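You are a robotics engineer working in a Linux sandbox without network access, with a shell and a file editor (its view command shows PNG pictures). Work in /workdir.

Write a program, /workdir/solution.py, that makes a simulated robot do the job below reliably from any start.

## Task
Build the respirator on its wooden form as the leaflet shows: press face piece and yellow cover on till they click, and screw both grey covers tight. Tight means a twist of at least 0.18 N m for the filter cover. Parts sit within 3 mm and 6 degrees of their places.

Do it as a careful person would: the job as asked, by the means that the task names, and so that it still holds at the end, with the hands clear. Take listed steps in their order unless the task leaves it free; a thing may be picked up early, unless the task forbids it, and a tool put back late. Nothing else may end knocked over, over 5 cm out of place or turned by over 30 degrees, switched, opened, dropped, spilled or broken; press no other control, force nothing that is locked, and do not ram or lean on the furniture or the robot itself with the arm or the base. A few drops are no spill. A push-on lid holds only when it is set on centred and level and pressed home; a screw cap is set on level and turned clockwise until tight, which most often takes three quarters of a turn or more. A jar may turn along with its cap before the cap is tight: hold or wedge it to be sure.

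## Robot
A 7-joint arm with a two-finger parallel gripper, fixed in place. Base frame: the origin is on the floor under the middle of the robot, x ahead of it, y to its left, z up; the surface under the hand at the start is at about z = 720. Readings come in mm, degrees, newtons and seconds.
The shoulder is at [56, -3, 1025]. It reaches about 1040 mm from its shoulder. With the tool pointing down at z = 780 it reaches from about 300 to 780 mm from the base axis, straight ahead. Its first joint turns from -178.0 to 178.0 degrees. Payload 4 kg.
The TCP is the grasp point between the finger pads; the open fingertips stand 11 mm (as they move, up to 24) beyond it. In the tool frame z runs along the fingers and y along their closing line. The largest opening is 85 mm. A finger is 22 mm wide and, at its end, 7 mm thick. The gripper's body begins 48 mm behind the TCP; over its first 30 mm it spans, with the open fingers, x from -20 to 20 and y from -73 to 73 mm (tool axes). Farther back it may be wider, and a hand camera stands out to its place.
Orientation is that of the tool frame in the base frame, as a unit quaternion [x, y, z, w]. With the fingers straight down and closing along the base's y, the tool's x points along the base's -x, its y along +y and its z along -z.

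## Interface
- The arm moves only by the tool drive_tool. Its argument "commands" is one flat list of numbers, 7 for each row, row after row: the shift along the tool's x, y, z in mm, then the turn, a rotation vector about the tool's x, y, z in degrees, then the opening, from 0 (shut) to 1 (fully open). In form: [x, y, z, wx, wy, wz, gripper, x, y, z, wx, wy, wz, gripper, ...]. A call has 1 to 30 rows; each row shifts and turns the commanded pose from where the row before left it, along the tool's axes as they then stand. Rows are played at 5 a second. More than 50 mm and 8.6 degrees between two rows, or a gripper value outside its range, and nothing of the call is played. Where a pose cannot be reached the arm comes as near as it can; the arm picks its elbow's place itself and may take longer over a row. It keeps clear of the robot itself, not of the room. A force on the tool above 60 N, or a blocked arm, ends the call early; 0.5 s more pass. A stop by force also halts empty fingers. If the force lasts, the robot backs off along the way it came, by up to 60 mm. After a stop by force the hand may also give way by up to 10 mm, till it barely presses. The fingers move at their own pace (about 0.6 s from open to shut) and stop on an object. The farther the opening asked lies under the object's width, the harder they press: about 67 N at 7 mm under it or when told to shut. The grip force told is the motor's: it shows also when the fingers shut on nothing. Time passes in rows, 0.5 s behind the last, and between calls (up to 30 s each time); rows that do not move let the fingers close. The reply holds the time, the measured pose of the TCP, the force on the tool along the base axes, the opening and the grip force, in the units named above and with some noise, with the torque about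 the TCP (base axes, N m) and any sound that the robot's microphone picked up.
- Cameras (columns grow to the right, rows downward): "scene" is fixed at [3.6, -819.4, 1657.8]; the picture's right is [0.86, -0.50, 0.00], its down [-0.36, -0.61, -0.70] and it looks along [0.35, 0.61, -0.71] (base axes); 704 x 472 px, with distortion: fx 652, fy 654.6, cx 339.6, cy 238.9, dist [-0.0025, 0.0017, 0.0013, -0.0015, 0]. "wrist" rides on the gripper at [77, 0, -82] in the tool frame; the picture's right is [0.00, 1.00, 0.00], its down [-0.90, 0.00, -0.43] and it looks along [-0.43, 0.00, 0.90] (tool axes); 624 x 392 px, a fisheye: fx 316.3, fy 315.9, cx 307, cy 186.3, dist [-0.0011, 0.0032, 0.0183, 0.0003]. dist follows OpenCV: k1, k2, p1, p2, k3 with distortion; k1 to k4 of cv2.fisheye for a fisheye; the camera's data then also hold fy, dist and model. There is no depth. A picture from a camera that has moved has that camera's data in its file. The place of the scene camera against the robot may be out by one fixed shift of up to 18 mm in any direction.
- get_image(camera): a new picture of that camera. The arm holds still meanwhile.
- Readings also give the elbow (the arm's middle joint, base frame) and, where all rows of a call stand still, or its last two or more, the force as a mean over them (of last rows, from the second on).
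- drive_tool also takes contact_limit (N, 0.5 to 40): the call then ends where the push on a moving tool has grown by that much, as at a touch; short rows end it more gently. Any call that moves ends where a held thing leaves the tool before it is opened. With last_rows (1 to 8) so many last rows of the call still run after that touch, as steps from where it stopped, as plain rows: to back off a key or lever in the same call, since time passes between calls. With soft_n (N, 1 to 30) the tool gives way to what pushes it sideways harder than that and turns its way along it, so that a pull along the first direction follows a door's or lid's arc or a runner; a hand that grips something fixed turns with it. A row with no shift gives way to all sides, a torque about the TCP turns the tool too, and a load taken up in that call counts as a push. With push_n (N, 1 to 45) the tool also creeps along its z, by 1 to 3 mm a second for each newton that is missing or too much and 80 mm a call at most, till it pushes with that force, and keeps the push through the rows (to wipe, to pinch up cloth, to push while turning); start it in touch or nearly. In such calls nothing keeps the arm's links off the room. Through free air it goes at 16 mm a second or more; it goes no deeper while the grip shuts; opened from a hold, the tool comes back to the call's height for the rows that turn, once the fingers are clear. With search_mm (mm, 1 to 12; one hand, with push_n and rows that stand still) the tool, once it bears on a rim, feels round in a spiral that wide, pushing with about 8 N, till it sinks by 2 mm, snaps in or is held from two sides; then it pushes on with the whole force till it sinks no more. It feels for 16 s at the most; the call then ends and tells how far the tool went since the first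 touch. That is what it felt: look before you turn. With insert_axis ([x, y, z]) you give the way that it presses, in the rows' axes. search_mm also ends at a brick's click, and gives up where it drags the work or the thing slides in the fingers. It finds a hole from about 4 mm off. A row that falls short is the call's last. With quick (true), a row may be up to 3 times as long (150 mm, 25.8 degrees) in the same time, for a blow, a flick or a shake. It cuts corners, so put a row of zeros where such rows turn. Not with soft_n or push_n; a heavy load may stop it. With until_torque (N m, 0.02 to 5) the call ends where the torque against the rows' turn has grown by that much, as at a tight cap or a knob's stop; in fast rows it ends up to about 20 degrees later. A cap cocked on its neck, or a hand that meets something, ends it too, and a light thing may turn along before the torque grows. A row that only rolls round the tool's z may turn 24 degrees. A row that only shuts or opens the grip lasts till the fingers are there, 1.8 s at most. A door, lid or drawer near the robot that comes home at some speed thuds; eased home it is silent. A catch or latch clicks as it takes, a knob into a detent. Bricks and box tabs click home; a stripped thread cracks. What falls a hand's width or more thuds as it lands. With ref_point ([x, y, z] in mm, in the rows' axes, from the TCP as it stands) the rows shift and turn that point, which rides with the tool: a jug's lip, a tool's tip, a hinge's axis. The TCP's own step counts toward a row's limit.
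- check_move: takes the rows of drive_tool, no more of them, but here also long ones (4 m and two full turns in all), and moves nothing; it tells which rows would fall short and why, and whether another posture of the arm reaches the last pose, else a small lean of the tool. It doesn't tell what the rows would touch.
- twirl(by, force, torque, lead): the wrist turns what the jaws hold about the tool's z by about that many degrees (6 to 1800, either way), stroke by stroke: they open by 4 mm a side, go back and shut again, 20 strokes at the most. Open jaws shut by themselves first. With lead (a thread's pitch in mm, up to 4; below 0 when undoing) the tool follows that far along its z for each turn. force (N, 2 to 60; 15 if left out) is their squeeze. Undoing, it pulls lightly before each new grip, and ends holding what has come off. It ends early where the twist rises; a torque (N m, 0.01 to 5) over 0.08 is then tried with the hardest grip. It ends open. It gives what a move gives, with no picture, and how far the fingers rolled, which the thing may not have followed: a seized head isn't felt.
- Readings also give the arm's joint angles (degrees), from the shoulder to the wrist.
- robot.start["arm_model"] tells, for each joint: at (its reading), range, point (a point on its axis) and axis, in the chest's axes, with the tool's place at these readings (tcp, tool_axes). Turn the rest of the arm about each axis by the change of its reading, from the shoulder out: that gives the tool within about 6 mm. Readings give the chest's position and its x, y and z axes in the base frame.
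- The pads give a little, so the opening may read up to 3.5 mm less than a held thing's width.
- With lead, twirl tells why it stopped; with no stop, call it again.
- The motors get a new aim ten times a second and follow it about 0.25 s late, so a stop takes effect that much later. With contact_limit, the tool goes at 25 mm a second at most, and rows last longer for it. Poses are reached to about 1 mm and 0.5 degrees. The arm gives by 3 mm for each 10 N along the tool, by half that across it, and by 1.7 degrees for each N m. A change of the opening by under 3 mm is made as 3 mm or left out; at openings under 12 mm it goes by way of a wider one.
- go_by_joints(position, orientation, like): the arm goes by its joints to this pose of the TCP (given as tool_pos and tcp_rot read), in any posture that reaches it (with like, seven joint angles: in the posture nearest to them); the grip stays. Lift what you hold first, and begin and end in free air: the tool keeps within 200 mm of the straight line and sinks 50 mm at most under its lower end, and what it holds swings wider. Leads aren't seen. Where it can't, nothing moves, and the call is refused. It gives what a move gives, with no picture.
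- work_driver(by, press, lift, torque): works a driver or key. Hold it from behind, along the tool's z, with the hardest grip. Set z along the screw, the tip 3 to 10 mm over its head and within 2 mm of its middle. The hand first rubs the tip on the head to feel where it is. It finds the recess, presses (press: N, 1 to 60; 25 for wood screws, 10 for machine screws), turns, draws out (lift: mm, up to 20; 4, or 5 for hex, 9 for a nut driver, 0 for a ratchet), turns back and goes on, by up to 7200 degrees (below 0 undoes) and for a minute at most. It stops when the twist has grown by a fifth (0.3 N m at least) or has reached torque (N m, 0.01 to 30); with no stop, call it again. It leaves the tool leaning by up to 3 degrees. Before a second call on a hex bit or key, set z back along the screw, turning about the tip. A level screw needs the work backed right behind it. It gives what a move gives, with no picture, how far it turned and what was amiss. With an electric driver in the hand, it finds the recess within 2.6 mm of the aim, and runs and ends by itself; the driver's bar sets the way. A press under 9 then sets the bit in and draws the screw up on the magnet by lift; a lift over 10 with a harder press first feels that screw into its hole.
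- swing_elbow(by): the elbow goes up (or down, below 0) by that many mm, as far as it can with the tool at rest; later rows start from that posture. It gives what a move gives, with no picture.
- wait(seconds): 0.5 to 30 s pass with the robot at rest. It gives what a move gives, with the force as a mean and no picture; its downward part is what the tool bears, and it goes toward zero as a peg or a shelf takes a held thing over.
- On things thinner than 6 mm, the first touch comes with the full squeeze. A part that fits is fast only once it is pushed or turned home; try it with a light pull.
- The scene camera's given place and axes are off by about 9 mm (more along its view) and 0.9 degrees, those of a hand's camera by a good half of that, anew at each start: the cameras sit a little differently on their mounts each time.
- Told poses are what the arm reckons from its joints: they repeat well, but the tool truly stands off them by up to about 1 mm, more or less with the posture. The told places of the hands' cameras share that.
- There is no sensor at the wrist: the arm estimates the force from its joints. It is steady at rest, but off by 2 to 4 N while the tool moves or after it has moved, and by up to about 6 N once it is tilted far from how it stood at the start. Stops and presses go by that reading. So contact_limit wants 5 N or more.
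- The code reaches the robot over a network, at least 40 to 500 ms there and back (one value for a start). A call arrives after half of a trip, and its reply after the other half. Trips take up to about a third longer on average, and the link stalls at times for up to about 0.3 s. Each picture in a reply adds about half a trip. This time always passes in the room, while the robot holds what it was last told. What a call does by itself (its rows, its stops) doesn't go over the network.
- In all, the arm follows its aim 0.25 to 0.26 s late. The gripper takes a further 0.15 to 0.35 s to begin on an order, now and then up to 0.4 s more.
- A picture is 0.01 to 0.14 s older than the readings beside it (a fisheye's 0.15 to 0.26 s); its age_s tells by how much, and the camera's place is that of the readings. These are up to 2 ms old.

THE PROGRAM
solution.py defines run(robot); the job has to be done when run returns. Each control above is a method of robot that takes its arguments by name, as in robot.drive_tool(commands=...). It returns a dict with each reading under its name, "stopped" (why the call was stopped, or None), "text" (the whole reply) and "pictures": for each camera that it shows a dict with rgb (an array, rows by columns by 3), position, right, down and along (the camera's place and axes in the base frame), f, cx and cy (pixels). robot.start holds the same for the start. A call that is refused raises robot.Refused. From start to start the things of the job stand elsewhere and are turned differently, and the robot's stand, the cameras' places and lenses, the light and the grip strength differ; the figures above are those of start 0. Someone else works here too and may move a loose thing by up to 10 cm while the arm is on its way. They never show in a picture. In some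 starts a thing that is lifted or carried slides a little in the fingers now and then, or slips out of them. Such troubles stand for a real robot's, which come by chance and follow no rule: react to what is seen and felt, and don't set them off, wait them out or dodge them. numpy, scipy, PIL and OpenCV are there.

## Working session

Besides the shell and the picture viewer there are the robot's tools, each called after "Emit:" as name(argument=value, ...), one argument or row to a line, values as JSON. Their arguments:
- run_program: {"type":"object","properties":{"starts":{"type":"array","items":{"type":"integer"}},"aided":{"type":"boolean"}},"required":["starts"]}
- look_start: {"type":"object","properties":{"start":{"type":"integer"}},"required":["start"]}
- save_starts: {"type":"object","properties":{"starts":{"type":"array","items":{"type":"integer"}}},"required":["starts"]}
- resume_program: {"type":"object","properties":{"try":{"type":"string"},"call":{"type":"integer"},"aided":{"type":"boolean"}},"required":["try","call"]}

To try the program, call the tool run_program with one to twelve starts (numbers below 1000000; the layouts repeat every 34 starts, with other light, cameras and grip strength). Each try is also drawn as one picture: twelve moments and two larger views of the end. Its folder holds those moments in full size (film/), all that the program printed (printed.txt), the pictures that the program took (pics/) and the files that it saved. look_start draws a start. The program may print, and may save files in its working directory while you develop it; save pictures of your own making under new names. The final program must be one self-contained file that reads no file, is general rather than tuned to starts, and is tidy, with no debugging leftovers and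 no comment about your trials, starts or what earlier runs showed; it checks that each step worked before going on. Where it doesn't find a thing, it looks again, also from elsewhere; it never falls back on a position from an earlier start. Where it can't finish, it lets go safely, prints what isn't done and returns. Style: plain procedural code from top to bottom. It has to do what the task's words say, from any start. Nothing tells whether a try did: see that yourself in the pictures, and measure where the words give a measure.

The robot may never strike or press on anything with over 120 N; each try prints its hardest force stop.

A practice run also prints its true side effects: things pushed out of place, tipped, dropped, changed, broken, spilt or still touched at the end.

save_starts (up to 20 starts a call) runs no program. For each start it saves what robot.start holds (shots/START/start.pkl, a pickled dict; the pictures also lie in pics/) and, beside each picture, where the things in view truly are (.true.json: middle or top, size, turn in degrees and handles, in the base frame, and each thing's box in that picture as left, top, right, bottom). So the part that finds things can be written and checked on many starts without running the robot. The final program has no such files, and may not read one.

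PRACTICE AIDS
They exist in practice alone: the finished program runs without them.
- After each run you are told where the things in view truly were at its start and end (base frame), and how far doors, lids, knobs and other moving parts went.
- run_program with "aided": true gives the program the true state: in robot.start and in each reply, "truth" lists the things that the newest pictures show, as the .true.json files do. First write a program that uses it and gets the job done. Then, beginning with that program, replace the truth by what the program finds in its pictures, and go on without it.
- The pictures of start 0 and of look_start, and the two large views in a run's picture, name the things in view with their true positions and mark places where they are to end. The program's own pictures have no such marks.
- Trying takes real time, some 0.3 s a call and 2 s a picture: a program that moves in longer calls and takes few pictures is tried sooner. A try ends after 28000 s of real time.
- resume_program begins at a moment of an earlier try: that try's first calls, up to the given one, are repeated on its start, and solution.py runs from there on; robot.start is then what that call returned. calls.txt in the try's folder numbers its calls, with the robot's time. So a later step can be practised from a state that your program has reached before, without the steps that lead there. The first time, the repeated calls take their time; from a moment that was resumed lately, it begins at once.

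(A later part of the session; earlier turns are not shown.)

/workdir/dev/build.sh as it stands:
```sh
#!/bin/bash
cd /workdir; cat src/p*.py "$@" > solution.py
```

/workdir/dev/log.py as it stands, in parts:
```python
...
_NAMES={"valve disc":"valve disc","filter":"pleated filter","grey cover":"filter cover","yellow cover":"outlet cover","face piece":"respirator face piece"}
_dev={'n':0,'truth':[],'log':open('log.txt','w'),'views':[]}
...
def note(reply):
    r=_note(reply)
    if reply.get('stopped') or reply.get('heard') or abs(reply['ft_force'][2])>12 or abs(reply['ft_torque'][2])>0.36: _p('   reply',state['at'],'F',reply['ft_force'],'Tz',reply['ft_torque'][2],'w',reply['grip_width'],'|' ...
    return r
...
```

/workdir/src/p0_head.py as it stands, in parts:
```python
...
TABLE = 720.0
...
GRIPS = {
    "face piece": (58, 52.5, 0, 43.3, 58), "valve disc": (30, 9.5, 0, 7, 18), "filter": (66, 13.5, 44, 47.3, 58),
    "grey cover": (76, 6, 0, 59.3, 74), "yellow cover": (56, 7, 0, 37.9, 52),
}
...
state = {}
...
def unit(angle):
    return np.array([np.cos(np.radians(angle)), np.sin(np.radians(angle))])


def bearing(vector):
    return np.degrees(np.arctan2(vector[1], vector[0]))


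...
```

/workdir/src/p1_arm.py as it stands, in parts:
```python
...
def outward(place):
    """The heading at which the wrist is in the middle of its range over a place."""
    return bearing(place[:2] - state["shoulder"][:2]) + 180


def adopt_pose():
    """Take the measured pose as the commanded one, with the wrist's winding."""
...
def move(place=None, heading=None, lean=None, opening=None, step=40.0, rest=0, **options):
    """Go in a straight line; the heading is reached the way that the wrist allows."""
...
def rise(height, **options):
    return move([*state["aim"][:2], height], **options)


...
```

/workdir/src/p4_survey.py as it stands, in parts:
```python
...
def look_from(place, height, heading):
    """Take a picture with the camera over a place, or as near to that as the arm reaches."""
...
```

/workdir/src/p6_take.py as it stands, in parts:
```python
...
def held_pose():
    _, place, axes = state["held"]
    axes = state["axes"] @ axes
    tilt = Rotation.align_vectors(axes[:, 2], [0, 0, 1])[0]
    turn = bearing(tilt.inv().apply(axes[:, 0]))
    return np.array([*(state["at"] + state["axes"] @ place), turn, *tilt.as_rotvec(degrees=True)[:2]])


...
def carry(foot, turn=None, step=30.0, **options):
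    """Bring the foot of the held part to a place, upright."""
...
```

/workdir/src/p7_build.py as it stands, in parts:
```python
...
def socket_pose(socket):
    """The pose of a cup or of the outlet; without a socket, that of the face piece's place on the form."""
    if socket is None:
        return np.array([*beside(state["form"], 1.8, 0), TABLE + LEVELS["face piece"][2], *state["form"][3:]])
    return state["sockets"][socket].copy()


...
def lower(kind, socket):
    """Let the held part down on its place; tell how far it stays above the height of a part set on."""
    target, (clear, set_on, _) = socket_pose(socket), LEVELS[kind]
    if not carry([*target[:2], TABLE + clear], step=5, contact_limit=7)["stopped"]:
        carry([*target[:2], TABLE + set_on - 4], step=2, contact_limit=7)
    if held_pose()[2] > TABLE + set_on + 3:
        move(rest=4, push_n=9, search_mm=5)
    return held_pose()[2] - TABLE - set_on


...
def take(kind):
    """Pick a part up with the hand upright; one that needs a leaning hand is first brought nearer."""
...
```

Emit:
run_program(
  starts=[1,2,3,8,15,18],
  aided=true,
)

```text
start 1: the program ran to its end; ended at 516 s after 279 calls; force stops 0; side effects: none; picture: runs/017_start1/film.png
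truly, at the start (base frame, mm): valve disc middle [445.0, 585.0, 729.0], turned -40.0 degrees; valve disc middle [520.0, 489.0, 729.0], turned 114.0 degrees; valve disc middle [425.0, 226.0, 729.0], turned -135.0 degrees; pleated filter middle [563.0, 109.0, 731.0], turned -21.0 degrees; pleated filter middle [676.0, 133.0, 731.0], turned -78.0 degrees; respirator face piece middle [356.0, 439.0, 751.0], turned 121.0 degrees; filter cover middle [629.0, 17.0, 732.0], turned 0.0 degrees; filter cover middle [597.0, 196.0, 732.0], turned -64.0 degrees; outlet cover middle [728.0, 256.0, 731.0], turned -52.0 degrees
truly, at the end (base frame, mm): valve disc middle [537.0, 326.0, 788.0], turned -52.0 degrees; pleated filter middle [604.0, 331.0, 794.0], turned 11.0 degrees; pleated filter middle [543.0, 393.0, 794.0], turned -46.0 degrees; respirator face piece middle [572.0, 360.0, 764.0], turned -46.0 degrees; filter cover middle [605.0, 331.0, 796.0], turned 24.0 degrees; filter cover middle [543.0, 394.0, 796.0], turned -1.0 degrees; outlet cover middle [537.0, 326.0, 790.0], turned -28.0 degrees; respirator leaflet middle [710.0, 612.0, 853.0], turned -46.0 degrees; glove pack middle [806.0, 57.0, 739.0], turned 44.0 degrees
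truly, parts that move: brown carton left bottom flap turns from 90 (shut) to 0 (open) degrees: 0 at the start, 0 to 0 on the way, 0 at the end; brown carton front bottom flap turns from 90 (shut) to 0 (open) degrees: 0 at the start, 0 to 0 on the way, 0 at the end
mount [ 8.5  5.9 -4.6 -0.3  0.   0.2] form [572.9 360.8  45. ] face [574.2 361.6  44.6]

start 2: the program ran to its end; ended at 578 s after 294 calls; force stops 0; side effects: none; picture: runs/017_start2/film.png
truly, at the start (base frame, mm): valve disc middle [498.0, 537.0, 729.0], turned -130.0 degrees; valve disc middle [432.0, 496.0, 729.0], turned -38.0 degrees; pleated filter middle [387.0, 358.0, 731.0], turned -168.0 degrees; pleated filter middle [714.0, 177.0, 731.0], turned -20.0 degrees; respirator face piece middle [248.0, 534.0, 751.0], turned 51.0 degrees; filter cover middle [574.0, 245.0, 732.0], turned -96.0 degrees; filter cover middle [839.0, 311.0, 732.0], turned 108.0 degrees; outlet cover middle [649.0, 287.0, 731.0], turned -22.0 degrees
truly, at the end (base frame, mm): valve disc middle [502.0, 361.0, 788.0], turned -104.0 degrees; pleated filter middle [508.0, 430.0, 794.0], turned -169.0 degrees; pleated filter middle [569.0, 366.0, 794.0], turned 9.0 degrees; respirator face piece middle [536.0, 395.0, 764.0], turned -45.0 degrees; filter cover middle [508.0, 429.0, 796.0], turned -35.0 degrees; filter cover middle [570.0, 366.0, 796.0], turned 81.0 degrees; outlet cover middle [502.0, 361.0, 790.0], turned 36.0 degrees; respirator leaflet middle [682.0, 560.0, 853.0], turned -44.0 degrees; glove pack middle [771.0, 92.0, 739.0], turned 44.0 degrees
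truly, parts that move: brown carton left top flap turns from 90 (shut) to 0 (open) degrees: 0 at the start, 0 to 0 on the way, 0 at the end; brown carton left wall turns from 90 (shut) to 0 (open) degrees: 2 at the start, 2 to 2 on the way, 2 at the end; brown carton left bottom flap turns from 90 (shut) to 0 (open) degrees: 0 at the start, 0 to 0 on the way, 0 at the end; brown carton front bottom flap turns from 90 (shut) to 0 (open) degrees: 0 at the start, 0 to 0 on the way, 0 at the end; brown carton front top flap turns from 90 (shut) to 0 (open) degrees: 0 at the start, 0 to 0 on the way, 0 at the end
mount [ 1.1 -2.9 -5.1  0.3 -0.7 -0.5] form [537.7 396.4  45. ] face [539.3 397.4  45. ]

start 3: the program ran to its end; ended at 477 s after 268 calls; force stops 0; side effects: none; picture: runs/017_start3/film.png
truly, at the start (base frame, mm): valve disc middle [433.0, 464.0, 729.0], turned 19.0 degrees; valve disc middle [276.0, 515.0, 729.0], turned 59.0 degrees; valve disc middle [364.0, 164.0, 729.0], turned -125.0 degrees; pleated filter middle [624.0, 218.0, 731.0], turned -52.0 degrees; pleated filter middle [441.0, 129.0, 731.0], turned 21.0 degrees; respirator face piece middle [265.0, 358.0, 751.0], turned 40.0 degrees; filter cover middle [737.0, 148.0, 732.0], turned -4.0 degrees; filter cover middle [558.0, 128.0, 732.0], turned 48.0 degrees; outlet cover middle [581.0, 406.0, 731.0], turned 47.0 degrees
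truly, at the end (base frame, mm): valve disc middle [467.0, 255.0, 788.0], turned 39.0 degrees; pleated filter middle [473.0, 324.0, 794.0], turned -9.0 degrees; pleated filter middle [533.0, 260.0, 794.0], turned 47.0 degrees; respirator face piece middle [501.0, 289.0, 764.0], turned -46.0 degrees; filter cover middle [534.0, 260.0, 796.0], turned 21.0 degrees; filter cover middle [473.0, 323.0, 796.0], turned 70.0 degrees; outlet cover middle [466.0, 255.0, 790.0], turned 74.0 degrees; respirator leaflet middle [761.0, 421.0, 853.0], turned -45.0 degrees; glove pack middle [735.0, -14.0, 739.0], turned 44.0 degrees
truly, parts that move: brown carton left top flap turns from 90 (shut) to 0 (open) degrees: 0 at the start, 0 to 0 on the way, 0 at the end; brown carton left wall turns from 90 (shut) to 0 (open) degrees: 2 at the start, 2 to 2 on the way, 2 at the end; brown carton left bottom flap turns from 90 (shut) to 0 (open) degrees: 0 at the start, 0 to 0 on the way, 0 at the end
mount [ 1.6 -3.9 12.7 -0.2  0.2  0.3] form [501.8 291.5  45.2] face [503.3 292.4  45.1]

start 8: the program ran to its end; ended at 435 s after 293 calls; force stops 0; side effects: none; picture: runs/017_start8/film.png
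truly, at the start (base frame, mm): valve disc middle [395.0, 328.0, 729.0], turned 10.0 degrees; valve disc middle [470.0, 424.0, 729.0], turned -139.0 degrees; valve disc middle [442.0, 506.0, 729.0], turned 25.0 degrees; pleated filter middle [679.0, 128.0, 731.0], turned 10.0 degrees; pleated filter middle [582.0, 51.0, 731.0], turned 102.0 degrees; respirator face piece middle [305.0, 415.0, 751.0], turned 150.0 degrees; filter cover middle [383.0, 241.0, 732.0], turned -128.0 degrees; filter cover middle [457.0, 66.0, 732.0], turned 89.0 degrees; outlet cover middle [725.0, 67.0, 731.0], turned -70.0 degrees
truly, at the end (base frame, mm): valve disc middle [570.0, 225.0, 789.0], turned -140.0 degrees; valve disc middle [501.0, 219.0, 788.0], turned 14.0 degrees; pleated filter middle [620.0, 185.0, 736.0], turned 50.0 degrees; pleated filter middle [507.0, 287.0, 794.0], turned 144.0 degrees; respirator face piece middle [537.0, 254.0, 764.0], turned -45.0 degrees; filter cover middle [383.0, 241.0, 732.0], turned -128.0 degrees; filter cover middle [457.0, 66.0, 732.0], turned 89.0 degrees; outlet cover middle [725.0, 67.0, 731.0], turned -70.0 degrees; glove pack middle [771.0, -49.0, 739.0], turned 44.0 degrees; respirator leaflet middle [788.0, 394.0, 853.0], turned -51.0 degrees; thermometer box middle [841.0, -120.0, 740.0], turned 46.0 degrees
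Trying again: the filter slipped out of the fingers.
Trying again: the filter is not where it was seen.
Trying again: the filter is not where it was seen.
Trying again: the filter is not where it was seen.
Trying again: the filter is not where it was seen.
Trying again: the filter is not where it was seen.
Trying again: the filter is not where it was seen.
Traceback (most recent call last):
  File "solution.py", line 1074, in run
    try: _run(robot)
         ~~~~^^^^^^^
  File "solution.py", line 1011, in run
    build(kind, socket)
    ~~~~~^^^^^^^^^^^^^^
  File "solution.py", line 1031, in g
    try: r=f(*a,**k)
           ~^^^^^^^^
  File "solution.py", line 997, in build
    raise Unfinished(f"the {kind} could not be put on")
<run_path>.Unfinished: the filter could not be put on
mount [ 4.6 -0.6 -3.4 -0.1 -0.2 -0.1] form [536.4 255.3  45. ] face [537.6 256.   44.9]

start 15: the program ran to its end; ended at 619 s after 288 calls; force stops 0; side effects: none; picture: runs/017_start15/film.png
truly, at the start (base frame, mm): valve disc middle [186.0, 622.0, 729.0], turned -109.0 degrees; valve disc middle [485.0, 683.0, 729.0], turned -45.0 degrees; valve disc middle [361.0, 533.0, 729.0], turned -26.0 degrees; pleated filter middle [498.0, 234.0, 731.0], turned -81.0 degrees; pleated filter middle [425.0, 157.0, 731.0], turned 172.0 degrees; respirator face piece middle [224.0, 487.0, 751.0], turned -41.0 degrees; filter cover middle [598.0, 170.0, 732.0], turned 175.0 degrees; filter cover middle [335.0, 288.0, 732.0], turned -46.0 degrees; outlet cover middle [609.0, 343.0, 731.0], turned 17.0 degrees; glove pack middle [700.0, 92.0, 739.0], turned 44.0 degrees; thermometer box middle [771.0, 21.0, 740.0], turned 46.0 degrees; brown carton left bottom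 flap middle [815.0, -168.0, 728.0], turned to 0.0 degrees (shut 90.0, open 0.0); brown carton left wall middle [873.0, -109.0, 728.0], turned to 2.0 degrees (shut 90.0, open 0.0); brown carton front bottom flap middle [837.0, -195.0, 722.0], turned to 0.0 degrees (shut 90.0, open 0.0)
truly, at the end (base frame, mm): valve disc middle [430.0, 361.0, 788.0], turned -141.0 degrees; pleated filter middle [437.0, 428.0, 794.0], turned -36.0 degrees; pleated filter middle [498.0, 366.0, 794.0], turned -168.0 degrees; respirator face piece middle [466.0, 395.0, 764.0], turned -46.0 degrees; filter cover middle [499.0, 366.0, 796.0], turned -168.0 degrees; filter cover middle [437.0, 429.0, 796.0], turned -68.0 degrees; outlet cover middle [431.0, 361.0, 790.0], turned 59.0 degrees; respirator leaflet middle [722.0, 567.0, 853.0], turned -41.0 degrees; glove pack middle [700.0, 92.0, 739.0], turned 44.0 degrees
truly, parts that move: brown carton left bottom flap turns from 90 (shut) to 0 (open) degrees: 0 at the start, 0 to 0 on the way, 0 at the end; brown carton left wall turns from 90 (shut) to 0 (open) degrees: 2 at the start, 2 to 2 on the way, 2 at the end; brown carton front bottom flap turns from 90 (shut) to 0 (open) degrees: 0 at the start, 0 to 0 on the way, 0 at the end; brown carton left top flap turns from 90 (shut) to 0 (open) degrees: 0 at the start, 0 to 0 on the way, 0 at the end
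mount [-0.3  2.1 10.  -0.4 -0.3  0.2] form [466.3 395.2  44.9] face [467.7 396.5  44.9]

start 18: the program ran to its end; ended at 596 s after 304 calls; force stops 0; side effects: none; picture: runs/017_start18/film.png
truly, at the start (base frame, mm): valve disc middle [628.0, 7.0, 729.0], turned 148.0 degrees; valve disc middle [358.0, -230.0, 729.0], turned -94.0 degrees; valve disc middle [543.0, 39.0, 729.0], turned 110.0 degrees; pleated filter middle [556.0, -422.0, 731.0], turned -164.0 degrees; pleated filter middle [652.0, -432.0, 731.0], turned 39.0 degrees; respirator face piece middle [415.0, 27.0, 751.0], turned 109.0 degrees; filter cover middle [620.0, -274.0, 732.0], turned -72.0 degrees; filter cover middle [642.0, -135.0, 732.0], turned -4.0 degrees; outlet cover middle [408.0, -354.0, 731.0], turned 96.0 degrees; respirator leaflet middle [816.0, -65.0, 853.0], turned -92.0 degrees
truly, at the end (base frame, mm): valve disc middle [460.0, -150.0, 788.0], turned 148.0 degrees; pleated filter middle [513.0, -106.0, 794.0], turned -123.0 degrees; pleated filter middle [511.0, -194.0, 794.0], turned 66.0 degrees; respirator face piece middle [509.0, -150.0, 764.0], turned -91.0 degrees; filter cover middle [511.0, -194.0, 796.0], turned -57.0 degrees; filter cover middle [512.0, -106.0, 796.0], turned -2.0 degrees; outlet cover middle [460.0, -150.0, 790.0], turned 141.0 degrees; respirator leaflet middle [816.0, -65.0, 853.0], turned -92.0 degrees; glove pack middle [460.0, -530.0, 739.0], turned -1.0 degrees
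truly, parts that move: brown carton left top flap turns from 90 (shut) to 0 (open) degrees: 0 at the start, 0 to 0 on the way, 0 at the end; brown carton left wall turns from 90 (shut) to 0 (open) degrees: 2 at the start, 2 to 2 on the way, 2 at the end; brown carton front top flap turns from 90 (shut) to 0 (open) degrees: 0 at the start, 0 to 0 on the way, 0 at the end; brown carton left bottom flap turns from 90 (shut) to 0 (open) degrees: 0 at the start, 0 to 0 on the way, 0 at the end
Trying again: the valve disc slipped out of the fingers.
mount [ -0.5  -2.  -12.8  -0.4  -0.3   0.1] form [ 509.8 -150.5   -0.1] face [ 511.5 -150.8   -0.3]
```

```bash
cd /workdir; for s in 1 2 3 8 15 18; do echo == $s; grep -E "lower|press|screw|inspect|check_hold|set_down|RAISES|placed|left the|snap|crack|thud" runs/017_start$s/log.txt | sed -E 's/ +/ /g' | awk '/placed/{printf " | %s\n",$0;next} /inspect/{printf "%s",$0;next} {print}' | grep -v "^ *[0-9.]* build" | cut -c1-190; done | head -150
```

```text
== 1
 80.0 check_hold [{}] -> 1.38
 86.2 lower [face piece,None] -> -1.10
 92.0 reply [574.3 362. 808.1] F [-12.7, -10.8, 30.6] Tz 0.07 w 43.5 | | snap []
 95.2 press [] -> True
 102.5 inspect [face piece,None] -> [[574.2 361.6 733.5 44.6 -0.2 0.4],True] |  102.5 placed truth [572.0, 360.0, 764.0] 0 [733.0, 795.0]
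 120.2 check_hold [{}] -> 1.06
 124.8 lower [valve disc,0] -> -0.30
 131.2 inspect [valve disc,0] -> [[543.4 393.4 780.1 44.7 -0.4 1. ],True] |  131.2 placed truth [543.0, 394.0, 788.0] 0 [779.0, 797.0]
 150.7 check_hold [{}] -> 1.07
 155.3 lower [valve disc,1] -> 2.40
 160.6 inspect [valve disc,1] -> [[605.4 331.2 780.9 45. 0.3 2. ],True] |  160.6 placed truth [605.0, 332.0, 788.0] 0 [779.0, 797.0]
 181.4 check_hold [{}] -> 0.05
 186.4 lower [valve disc,2] -> -0.20
 192.2 inspect [valve disc,2] -> [[537.6 325.4 780.3 44.6 -0.6 1.4],True] |  192.2 placed truth [537.0, 326.0, 788.0] 0 [779.0, 797.0]
 213.2 check_hold [{}] -> 1.86
 217.9 lower [filter,0] -> 1.36
 223.7 inspect [filter,0] -> [[543.2 391.7 783.3 44.7 -1.3 -0.1],True] |  223.7 placed truth [543.0, 393.0, 794.0] 0 [783.0, 805.0]
 243.9 check_hold [{}] -> 1.86
 248.8 lower [filter,1] -> 1.43
 254.1 inspect [filter,1] -> [[604.3 330.2 783.4 45. -0.8 0.3],True] |  254.1 placed truth [604.0, 331.0, 794.0] 0 [783.0, 805.0]
 273.9 check_hold [{}] -> 1.22
 278.1 lower [grey cover,0] -> 0.78
 347.4 screw [0] -> 0.69
 353.1 inspect [grey cover,0] -> [[544.1 393.3 784.7 44.7 0.6 -0.5],True] |  353.1 placed truth [543.0, 394.0, 796.0] 0 [784.0, 808.0]
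 374.7 check_hold [{}] -> 1.68
 379.2 lower [grey cover,1] -> 1.07
 450.9 screw [1] -> 0.51
 456.6 inspect [grey cover,1] -> [[605.5 330.2 784.3 45. 0.5 -0.1],True] |  456.6 placed truth [605.0, 331.0, 796.0] 0 [784.0, 808.0]
 484.0 set_down [] -> [502.6 221. 720. 5.3 0. 0. ]
 496.2 check_hold [{}] -> 2.10
 500.9 lower [yellow cover,2] -> 1.47
 503.8 reply [536.6 325.2 809.1] F [-4.3, -4.5, 21.4] Tz 0.19 w 38.4 | | snap []
 507.0 press [] -> True
 512.8 inspect [yellow cover,2] -> [[538. 325.9 780.1 44.6 1.6 -0.3],True] |  512.8 placed truth [537.0, 326.0, 790.0] 0 [779.0, 801.0]
== 2
 78.8 check_hold [{}] -> 0.90
 85.6 lower [face piece,None] -> -0.76
 94.4 reply [539. 397.3 807.1] F [-14.9, -14.6, 44.6] Tz -0.01 w 43.7 | | snap []
 97.7 press [] -> True
 104.9 inspect [face piece,None] -> [[539.3 397.4 733.6 45. -0.1 0.1],True] |  104.9 placed truth [536.0, 395.0, 764.0] 0 [733.0, 795.0]
 126.9 check_hold [{}] -> 0.85
 132.2 lower [valve disc,0] -> -0.20
 138.1 inspect [valve disc,0] -> [[508.3 428.6 780.3 44.9 -1. 0.9],True] |  138.1 placed truth [508.0, 429.0, 788.0] 0 [779.0, 797.0]
 158.3 check_hold [{}] -> 0.12
 163.3 lower [valve disc,1] -> -0.40
 169.5 inspect [valve disc,1] -> [[570.2 366.7 781.1 45.1 -0.3 2.4],True] |  169.5 placed truth [570.0, 367.0, 788.0] 0 [779.0, 797.0]
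 198.7 set_down [] -> [382.6 551.4 720. 40.4 0. 0. ]
 216.1 check_hold [{}] -> 1.17
 221.2 lower [valve disc,2] -> -0.20
 227.1 inspect [valve disc,2] -> [[502.3 360.9 779.9 45. -0.3 1.4],True] |  227.1 placed truth [502.0, 361.0, 788.0] 0 [779.0, 797.0]
 246.4 check_hold [{}] -> 2.07
 255.6 lower [filter,0] -> 0.63
 261.5 inspect [filter,0] -> [[508.5 429.1 783.7 44.9 -0.7 -0.7],True] |  261.5 placed truth [508.0, 429.0, 794.0] 0 [783.0, 805.0]
 285.7 check_hold [{}] -> 2.22
 290.9 lower [filter,1] -> 1.49
 297.2 inspect [filter,1] -> [[569.5 366.4 784. 45.1 0.1 1. ],True] |  297.2 placed truth [569.0, 366.0, 794.0] 0 [783.0, 805.0]
 318.7 check_hold [{}] -> 1.56
 323.7 lower [grey cover,0] -> 1.02
 402.4 screw [0] -> 0.49
 405.6 inspect [grey cover,0] -> [[508.6 428.8 785. 44.9 0.4 -0.3],True] |  405.6 placed truth [508.0, 429.0, 796.0] 0 [784.0, 808.0]
 437.2 set_down [] -> [628.7 167.1 720. -45.3 0. 0. ]
 454.7 check_hold [{}] -> 1.78
 459.9 lower [grey cover,1] -> 1.02
 529.8 screw [1] -> 0.48
 535.8 inspect [grey cover,1] -> [[570.5 366.4 785.3 45.1 0.9 -0.4],True] |  535.8 placed truth [570.0, 366.0, 796.0] 0 [784.0, 808.0]
 556.8 check_hold [{}] -> 2.00
 561.8 lower [yellow cover,2] -> 1.16
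 564.8 reply [501.7 360.6 808.7] F [-4.3, -4.0, 23.1] Tz 0.08 w 38.1 | | snap []
 568.1 press [] -> True
 573.9 inspect [yellow cover,2] -> [[502.4 361.1 780.2 45. 0.8 0.6],True] |  573.9 placed truth [502.0, 361.0, 790.0] 0 [779.0, 801.0]
== 3
 74.1 check_hold [{}] -> 0.71
 80.3 lower [face piece,None] -> -0.52
 85.8 reply [503.1 292.2 807.7] F [-9.6, -9.1, 31.1] Tz -0.09 w 43.7 | | snap []
 89.0 press [] -> True
 95.8 inspect [face piece,None] -> [[503.3 292.4 733. 45.1 0. 0. ],True] |  95.8 placed truth [501.0, 289.0, 764.0] 0 [733.0, 795.0]
 114.6 check_hold [{}] -> 0.67
 119.2 lower [valve disc,0] -> 1.70
 124.3 inspect [valve disc,0] -> [[471.6 324.1 780.4 44.9 0.1 1.3],True] |  124.3 placed truth [472.0, 323.0, 788.0] 0 [779.0, 797.0]
 143.7 check_hold [{}] -> 0.44
 148.1 lower [valve disc,1] -> -0.50
 153.6 inspect [valve disc,1] -> [[535. 261.5 780.8 45.1 -1. 0.8],True] |  153.6 placed truth [535.0, 260.0, 788.0] 0 [779.0, 797.0]
 174.2 check_hold [{}] -> 0.50
 178.7 lower [valve disc,2] -> -0.30
 184.7 inspect [valve disc,2] -> [[467. 255.8 780.9 45. 0.4 1.3],True] |  184.7 placed truth [467.0, 255.0, 788.0] 0 [779.0, 797.0]
 203.2 check_hold [{}] -> 2.04
 208.1 lower [filter,0] -> 1.37
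 213.6 inspect [filter,0] -> [[472.7 323.1 783.8 44.9 -0.8 -0.2],True] |  213.6 placed truth [473.0, 322.0, 794.0] 0 [783.0, 805.0]
 232.2 check_hold [{}] -> 1.89
 236.8 lower [filter,1] -> 1.25
 241.7 inspect [filter,1] -> [[533.3 260.9 783.6 45.1 0.1 0.6],True] |  241.7 placed truth [534.0, 260.0, 794.0] 0 [783.0, 805.0]
 261.7 check_hold [{}] -> 1.44
 266.5 lower [grey cover,0] -> 0.76
 335.9 screw [0] -> 0.42
 341.4 inspect [grey cover,0] -> [[472.4 324. 784.7 44.9 0.1 -0.6],True] |  341.4 placed truth [473.0, 323.0, 796.0] 0 [784.0, 808.0]
 361.7 check_hold [{}] -> 1.48
 366.2 lower [grey cover,1] -> 0.78
 434.2 screw [1] -> 0.44
 439.8 inspect [grey cover,1] -> [[534.4 261.7 785.1 45.1 1. -0.5],True] |  439.8 placed truth [534.0, 260.0, 796.0] 0 [784.0, 808.0]
 457.7 check_hold [{}] -> 2.01
 462.2 lower [yellow cover,2] -> 1.19
 465.0 reply [466. 256. 808.7] F [-4.0, -4.5, 23.1] Tz 0.05 w 37.9 | | snap []
 468.1 press [] -> True
 473.7 inspect [yellow cover,2] -> [[466.3 256.3 779.8 45. 0.2 -0.6],True] |  473.7 placed truth [466.0, 255.0, 790.0] 0 [779.0, 801.0]
== 8
 85.5 check_hold [{}] -> 2.19
 92.5 lower [face piece,None] -> -0.56
 98.5 reply [538.4 256. 807.9] F [-8.3, -7.8, 29.8] Tz -0.11 w 43.5 | | snap []
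 101.9 press [] -> True
 109.7 inspect [face piece,None] -> [[537.6 256. 733.5 44.9 -0.4 0.5],True] |  109.7 placed truth [537.0, 254.0, 764.0] 0 [733.0, 795.0]
 130.2 check_hold [{}] -> 0.78
 135.6 lower [valve disc,0] -> 2.20
 142.4 inspect [valve disc,0] -> [[507.5 288. 782.3 44.8 3.1 -1.1],False] |  142.4 placed truth [508.0, 287.0, 789.0] 6 [778.0, 800.0]
 166.1 check_hold [{}] -> 0.40
 171.4 lower [valve disc,1] -> 1.80
 178.1 inspect [valve disc,1] -> [[569.3 225.7 781.5 45.1 3.5 -0.9],True] |  178.1 placed truth [570.0, 225.0, 789.0] 6 [779.0, 800.0]
 202.2 check_hold [{}] -> 0.18
 215.0 lower [valve disc,2] -> -0.08
 221.7 inspect [valve disc,2] -> [[500.8 219.4 782. 45. -0.8 0.6],True] |  221.7 placed truth [501.0, 219.0, 788.0] 0 [779.0, 797.0]
 245.5 reply [579.7 218.4 857. ] F [0.5, 2.6, 0.1] Tz 0.07 w 43.5 | in row 4: the held thing left the tool | thud []
 287.8 check_hold [{}] -> 2.55
 293.2 lower [filter,0] -> 2.07
 299.9 inspect [filter,0] -> [[505.9 286.7 783.6 44.8 -1.1 1. ],True] |  299.9 placed truth [507.0, 287.0, 794.0] 0 [783.0, 805.0]
 315.8 approach [filter,[580.4 51.1 720. 0. 0. 0. ]] RAISES Setback('the filter is not where it was seen')
 337.4 approach [filter,[620.1 184.3 720. 0. 0. 0. ]] RAISES Setback('the filter is not where it was seen')
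 358.8 approach [filter,[620. 184.1 720. 0. 0. 0. ]] RAISES Setback('the filter is not where it was seen')
 380.5 approach [filter,[620.1 184.5 720. 0. 0. 0. ]] RAISES Setback('the filter is not where it was seen')
 402.1 approach [filter,[620.1 184.1 720. 0. 0. 0. ]] RAISES Setback('the filter is not where it was seen')
 423.4 approach [filter,[620.1 184.2 720. 0. 0. 0. ]] RAISES Setback('the filter is not where it was seen')
== 15
 86.0 check_hold [{}] -> 1.50
 93.0 lower [face piece,None] -> -1.21
 102.2 reply [467.7 396.9 807.6] F [-10.3, -12.0, 43.4] Tz 0.16 w 43.6 | | snap []
 105.7 press [] -> True
 113.8 inspect [face piece,None] -> [[467.7 396.5 733.5 44.9 -0.2 0.2],True] |  113.8 placed truth [466.0, 395.0, 764.0] 0 [733.0, 795.0]
 138.1 check_hold [{}] -> 0.60
 143.6 lower [valve disc,0] -> 1.70
 150.7 inspect [valve disc,0] -> [[436.8 427.7 779.7 44.9 -1.6 1.4],True] |  150.7 placed truth [437.0, 429.0, 788.0] 0 [779.0, 797.0]
 184.3 set_down [] -> [305.8 589.5 720. 59. 0. 0. ]
 204.1 check_hold [{}] -> 0.55
 209.6 lower [valve disc,1] -> -0.30
 217.1 inspect [valve disc,1] -> [[498.1 365.5 779.4 45.2 -1.1 1.3],True] |  217.1 placed truth [499.0, 367.0, 788.0] 0 [779.0, 797.0]
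 247.1 check_hold [{}] -> 0.82
 257.4 lower [valve disc,2] -> -0.50
 264.7 inspect [valve disc,2] -> [[430.8 359.9 780.8 45. -0.8 0.6],True] |  264.7 placed truth [431.0, 361.0, 788.0] 0 [779.0, 797.0]
 288.5 check_hold [{}] -> 1.84
 294.9 lower [filter,0] -> 0.98
 302.0 inspect [filter,0] -> [[436.1 426.9 783.3 44.9 0.1 0.6],True] |  302.0 placed truth [436.0, 428.0, 794.0] 0 [783.0, 805.0]
 326.9 check_hold [{}] -> 2.23
```

View /workdir/runs/017_start8/film.png

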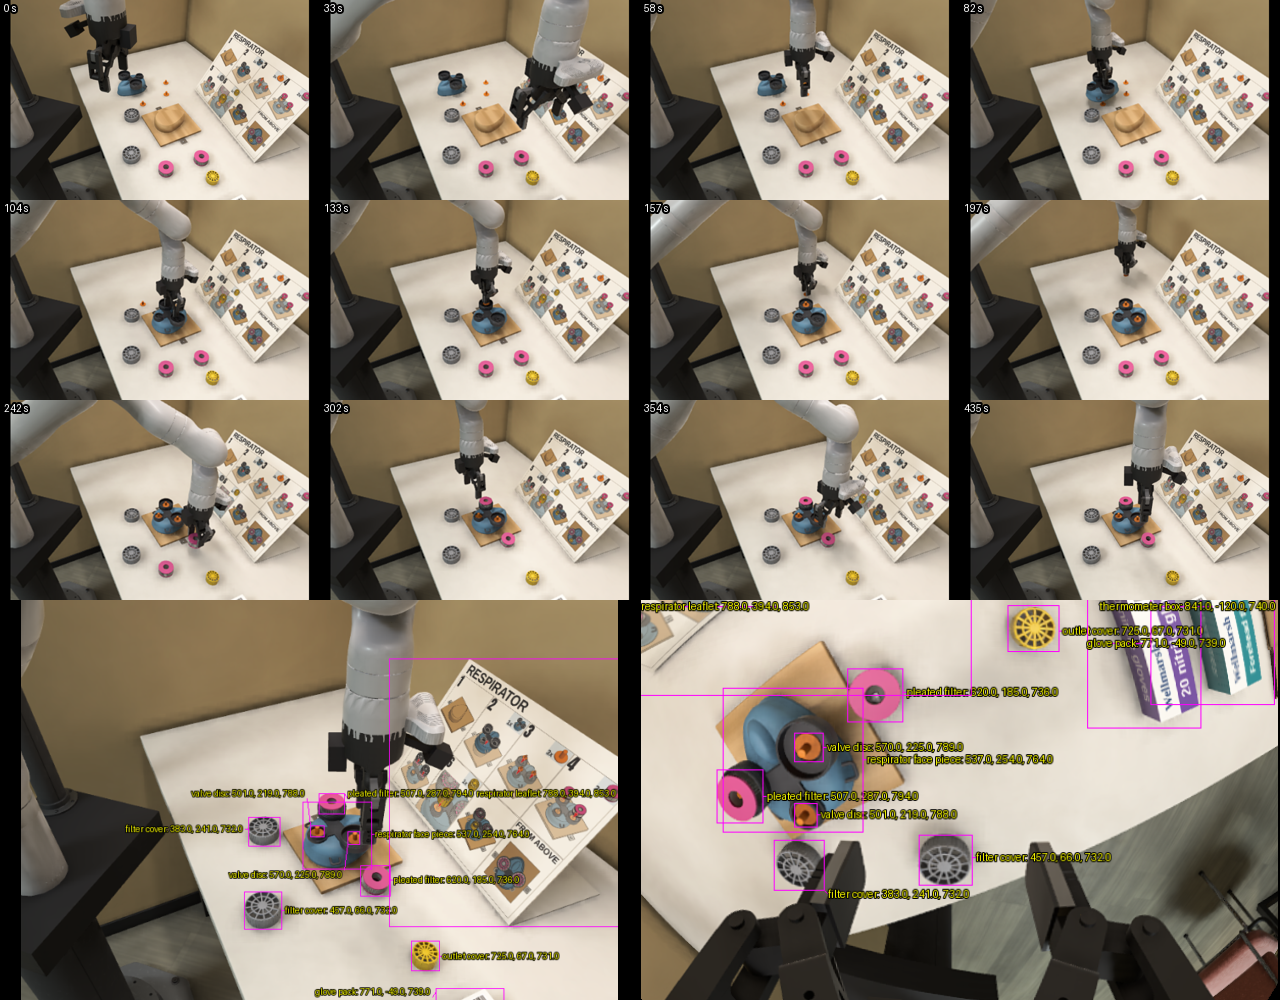

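```bash
cd /workdir; awk '($1>100 && $1<143) || ($1>164 && $1<180)|| ($1>200 && $1<262)' runs/017_start8/log.txt | sed -E 's/ +/ /g' | cut -c1-200; grep -B6 -A8 "left the" runs/017_start18/log.txt | sed -E 's/ +/ /g' | cut -c1-200
```

```text
 101.9 press [] -> True
 109.7 fit face piece view [16, 17] d [-0. -0.5 0.5 -0.1 -0.4 0.5] q 0.69
 109.7 inspect [face piece,None] -> [[537.6 256. 733.5 44.9 -0.4 0.5],True]
 109.7 placed truth [537.0, 254.0, 764.0] 0 [733.0, 795.0]
 109.7 build [face piece,None] -> None
 114.3 next_part [valve disc] -> [394.3 328.1 720. 0. 0. 0. ]
 114.3 plan_grip [valve disc,[394.3 328.1 720. 0. 0. 0. ],arr] -> [224.46,0]
 117.5 found valve disc [18] [394.1 327.7 0. ] truth [[395.0, 328.0], [470.0, 424.0]]
 117.5 plan_grip [valve disc,[394.1 327.7 720. 0. 0. 0. ],arr] -> [224.45,0]
 120.4 found valve disc [19] [393.6 327.5 0. ] truth [[395.0, 328.0], [470.0, 424.0]]
 120.4 approach [valve disc,[394.3 328.1 720. 0. 0. 0. ]] -> [393.6 327.5 720. 0. 0. 0. ]
 126.2 grip [valve disc,[393.6 327.5 720. 0. 0. 0. ]] -> None
 130.2 held truth [508.0, 288.0, 831.0] 1 [821.0, 840.0] believed [507. 287.2 821.3 0.6 0.2 -0.3]
 130.2 fit squeezed valve view [20] d [0.8 0.2 0. 0. 0. 0. ] q 0.59
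 130.2 check_hold [{}] -> 0.78
 130.2 fit face piece view [20] d [ 0.6 0.1 0. -0.1 0. 0. ] q 0.64
 135.6 reply [506.7 286.9 815. ] F [-0.3, 1.7, 1.0] Tz 0.06 w 6.3 | in row 8: the force on the tool changed by as much as was asked | None []
 135.6 lower [valve disc,0] -> 2.20
 142.4 fit seated valve view [21, 22] d [ 0.3 0.8 3. 0. 3.1 -1.1] q 0.81
 142.4 inspect [valve disc,0] -> [[507.5 288. 782.3 44.8 3.1 -1.1],False]
 142.4 placed truth [508.0, 287.0, 789.0] 6 [778.0, 800.0]
 142.4 build [valve disc,0] -> None
 166.1 held truth [570.0, 225.0, 831.0] 0 [822.0, 840.0] believed [568.6 224.5 822. -1.1 0. -0.1]
 166.1 fit squeezed valve view [25] d [-0.4 -0.1 -0. 0. 0. 0. ] q 0.46
 166.1 check_hold [{}] -> 0.40
 166.1 fit face piece view [25] d [0.3 0.2 0. 0.2 0. 0. ] q 0.56
 171.4 reply [569.2 225.1 815. ] F [0.5, 0.7, -1.2] Tz 0.02 w 6.3 | in row 8: the force on the tool changed by as much as was asked | None []
 171.4 lower [valve disc,1] -> 1.80
 178.1 fit seated valve view [26, 27] d [ 0.2 0.5 2.2 0. 3.5 -0.9] q 0.75
 178.1 inspect [valve disc,1] -> [[569.3 225.7 781.5 45.1 3.5 -0.9],True]
 178.1 placed truth [570.0, 225.0, 789.0] 6 [779.0, 800.0]
 178.1 build [valve disc,1] -> None
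 202.2 held truth [502.0, 221.0, 831.0] 1 [822.0, 840.0] believed [500.8 219.5 821.6 -8.2 0.1 -0.3]
 202.2 fit squeezed valve view [30] d [0.1 0.2 0. 0. 0. 0. ] q 0.49
 202.2 check_hold [{}] -> 0.18
 202.2 fit face piece view [30] d [ 0.2 -0. 0. 0.1 0. 0. ] q 0.56
 207.1 reply [500.4 220.2 818.6] F [-0.2, 0.8, 0.1] Tz 0.1 w 6.3 | in row 7: the force on the tool changed by as much as was asked | None []
 215.0 reply [499.7 218.1 812.8] F [0.4, 0.9, 0.7] Tz 0.17 w 6.3 | in row 5: it sank and bears again, or is held from two sides | None []
 215.0 lower [valve disc,2] -> -0.08
 221.7 fit seated valve view [31, 32] d [-0.3 0.2 2.7 0. -0.8 0.6] q 0.86
 221.7 inspect [valve disc,2] -> [[500.8 219.4 782. 45. -0.8 0.6],True]
 221.7 placed truth [501.0, 219.0, 788.0] 0 [779.0, 797.0]
 221.7 build [valve disc,2] -> None
 226.1 next_part [filter] -> [678. 129.9 720. 0. 0. 0. ]
 226.1 plan_grip [filter,[678. 129.9 720. 0. 0. 0. ],arr] -> [191.87,0]
 229.7 found filter [33] [678.2 128.6 0. ] [579.9 50.9 0. ] truth [[679.0, 128.0], [582.0, 51.0]]
 229.7 plan_grip [filter,[678.2 128.6 720. 0. 0. 0. ],arr] -> [181.75,0]
 232.9 found filter [34] [678.1 128.5 0. ] truth [[679.0, 128.0], [582.0, 51.0]]
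 232.9 approach [filter,[678. 129.9 720. 0. 0. 0. ]] -> [678.1 128.5 720. 0. 0. 0. ]
 238.9 grip [filter,[678.1 128.5 720. 0. 0. 0. ]] -> None
 245.5 reply [579.7 218.4 857. ] F [0.5, 2.6, 0.1] Tz 0.07 w 43.5 | in row 4: the held thing left the tool | thud []
 255.1 found filter [35, 36, 37] [580.4 51.1 0. ] [620.5 184.5 0. ] truth [[620.0, 185.0]]
 255.1 look_for [filter,[579.7 218.4 857. ]] -> [[580.4 51.1 720. 0. 0. 0. ],[620.5 184.5 720. 0. 0. 0. ]]
 258.2 next_part [filter] -> [620.5 184.5 720. 0. 0. 0. ]
 258.2 plan_grip [filter,[620.5 184.5 720. 0. 0. 0. ],arr] -> [148.22,0]
 189.8 plan_grip [valve disc,[627.5 6.6 720. 0. 0. 0. ],arr] -> [180.66,0]
 193.4 found valve disc [28] [627. 6.6 0. ] truth [[628.0, 7.0]]
 193.4 plan_grip [valve disc,[627. 6.6 720. 0. 0. 0. ],arr] -> [180.66,0]
 196.3 found valve disc [29] [627.5 6.1 0. ] truth [[628.0, 7.0]]
 196.3 approach [valve disc,[627.5 6.6 720. 0. 0. 0. ]] -> [627.5 6.1 720. 0. 0. 0. ]
 202.4 grip [valve disc,[627.5 6.1 720. 0. 0. 0. ]] -> None
 205.2 reply [600.4 -30.7 799. ] F [-0.7, 1.0, -0.2] Tz -0.08 w 0.0 | in row 3: the held thing left the tool | None []
 215.0 found valve disc [30, 31, 32] [610.8 -18.7 0. ] truth [[612.0, -18.0], [513.0, -106.0]]
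 215.0 look_for [valve disc,[600.4 -30.7 799. ]] -> [[610.8 -18.7 720. 0. 0. 0. ]]
 218.1 next_part [valve disc] -> [610.8 -18.7 720. 0. 0. 0. ]
 218.1 plan_grip [valve disc,[610.8 -18.7 720. 0. 0. 0. ],arr] -> [178.05,0]
 221.7 found valve disc [33] [610.8 -18.6 0. ] truth [[612.0, -18.0], [513.0, -106.0]]
 221.7 plan_grip [valve disc,[610.8 -18.6 720. 0. 0. 0. ],arr] -> [178.06,0]
 224.7 found valve disc [34] [610.5 -19.1 0. ] truth [[612.0, -18.0], [513.0, -106.0]]
 224.7 approach [valve disc,[610.8 -18.7 720. 0. 0. 0. ]] -> [610.5 -19.1 720. 0. 0. 0. ]
```

```bash
cd /workdir; python3 - <<'E'
p='src/p7_build.py'; s=open(p).read()
s=s.replace("if held_pose()[2] > TABLE + set_on + 3:","if held_pose()[2] > TABLE + set_on + (0.7 if kind == \"valve disc\" else 3):")
open(p,'w').write(s)
E
cat > dev/drop.py <<'E'

_put=put_on
_rng=np.random.default_rng()
def put_on(kind,socket):
    if kind=='face piece': return _put(kind,socket)
    take(kind)
    target,pose,turn=socket_pose(socket),held_pose(),state['form'][3]
    away=pose[:2]-state['form'][:2]
    gate=state['form'][:2]+min(150,np.linalg.norm(away))*unit(bearing(away))
    carry([*pose[:2],TABLE+45],step=15)
    carry([*gate,TABLE+45],turn)
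    carry([*gate,TABLE+102],step=15)
    f=_rng.uniform(0.0,1.0)
    off=state['aim'][:2]-gate
    way=target[:2]-gate; n=max(1,int(round(f*np.linalg.norm(way)/25)))
    d=state['aim_axes'].T@np.array([*(way/np.linalg.norm(way)*25),0])
    rows=[[*d,0,0,0,state['opening']/85]]*(n-1)+[[*d,0,0,0,(GRIPS[kind][3]+14)/85]]*2
    note(state['robot'].drive_tool(commands=[float(x) for r in rows for x in r])); adopt_pose(); state.pop('held')
    place=state['at'].copy(); move(opening=85,rest=3)
    heading=outward(place); rise(TABLE+200)
    n0=_dev['n']; seen={}
    for turn in (0,-90,90):
        look_from(place[:2]-50*unit(heading+turn),TABLE+190,heading+turn)
        for t in _dev['truth']:
            if t['name']==_NAMES[kind]: seen[tuple(t['centre'])]=t
    known=[np.array(x) for x in state.setdefault('lost',[])]+[p[:2] for p in state['parts'][kind]]
    new=[t for t in seen.values() if all(np.linalg.norm(np.array(t['centre'][:2])-k)>6 for k in known)]
    for t in new:
        state['lost'].append(t['centre'][:2]); rel=np.array(t['centre'][:2])-state['form'][:2]
        print('DROP',kind,'v',n0,'f %.1f'%f,'rel',np.round([rel@unit(state['form'][3]),rel@unit(state['form'][3]+90)]),'tilt',t['tilt'],t['foot_top_z'],file=open('drops.txt','a'))
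    if not new: print('DROP',kind,'v',n0,'not seen',file=open('drops.txt','a'))
E
dev/build.sh dev/log.py dev/drop.py
```

```text
(no output)
```

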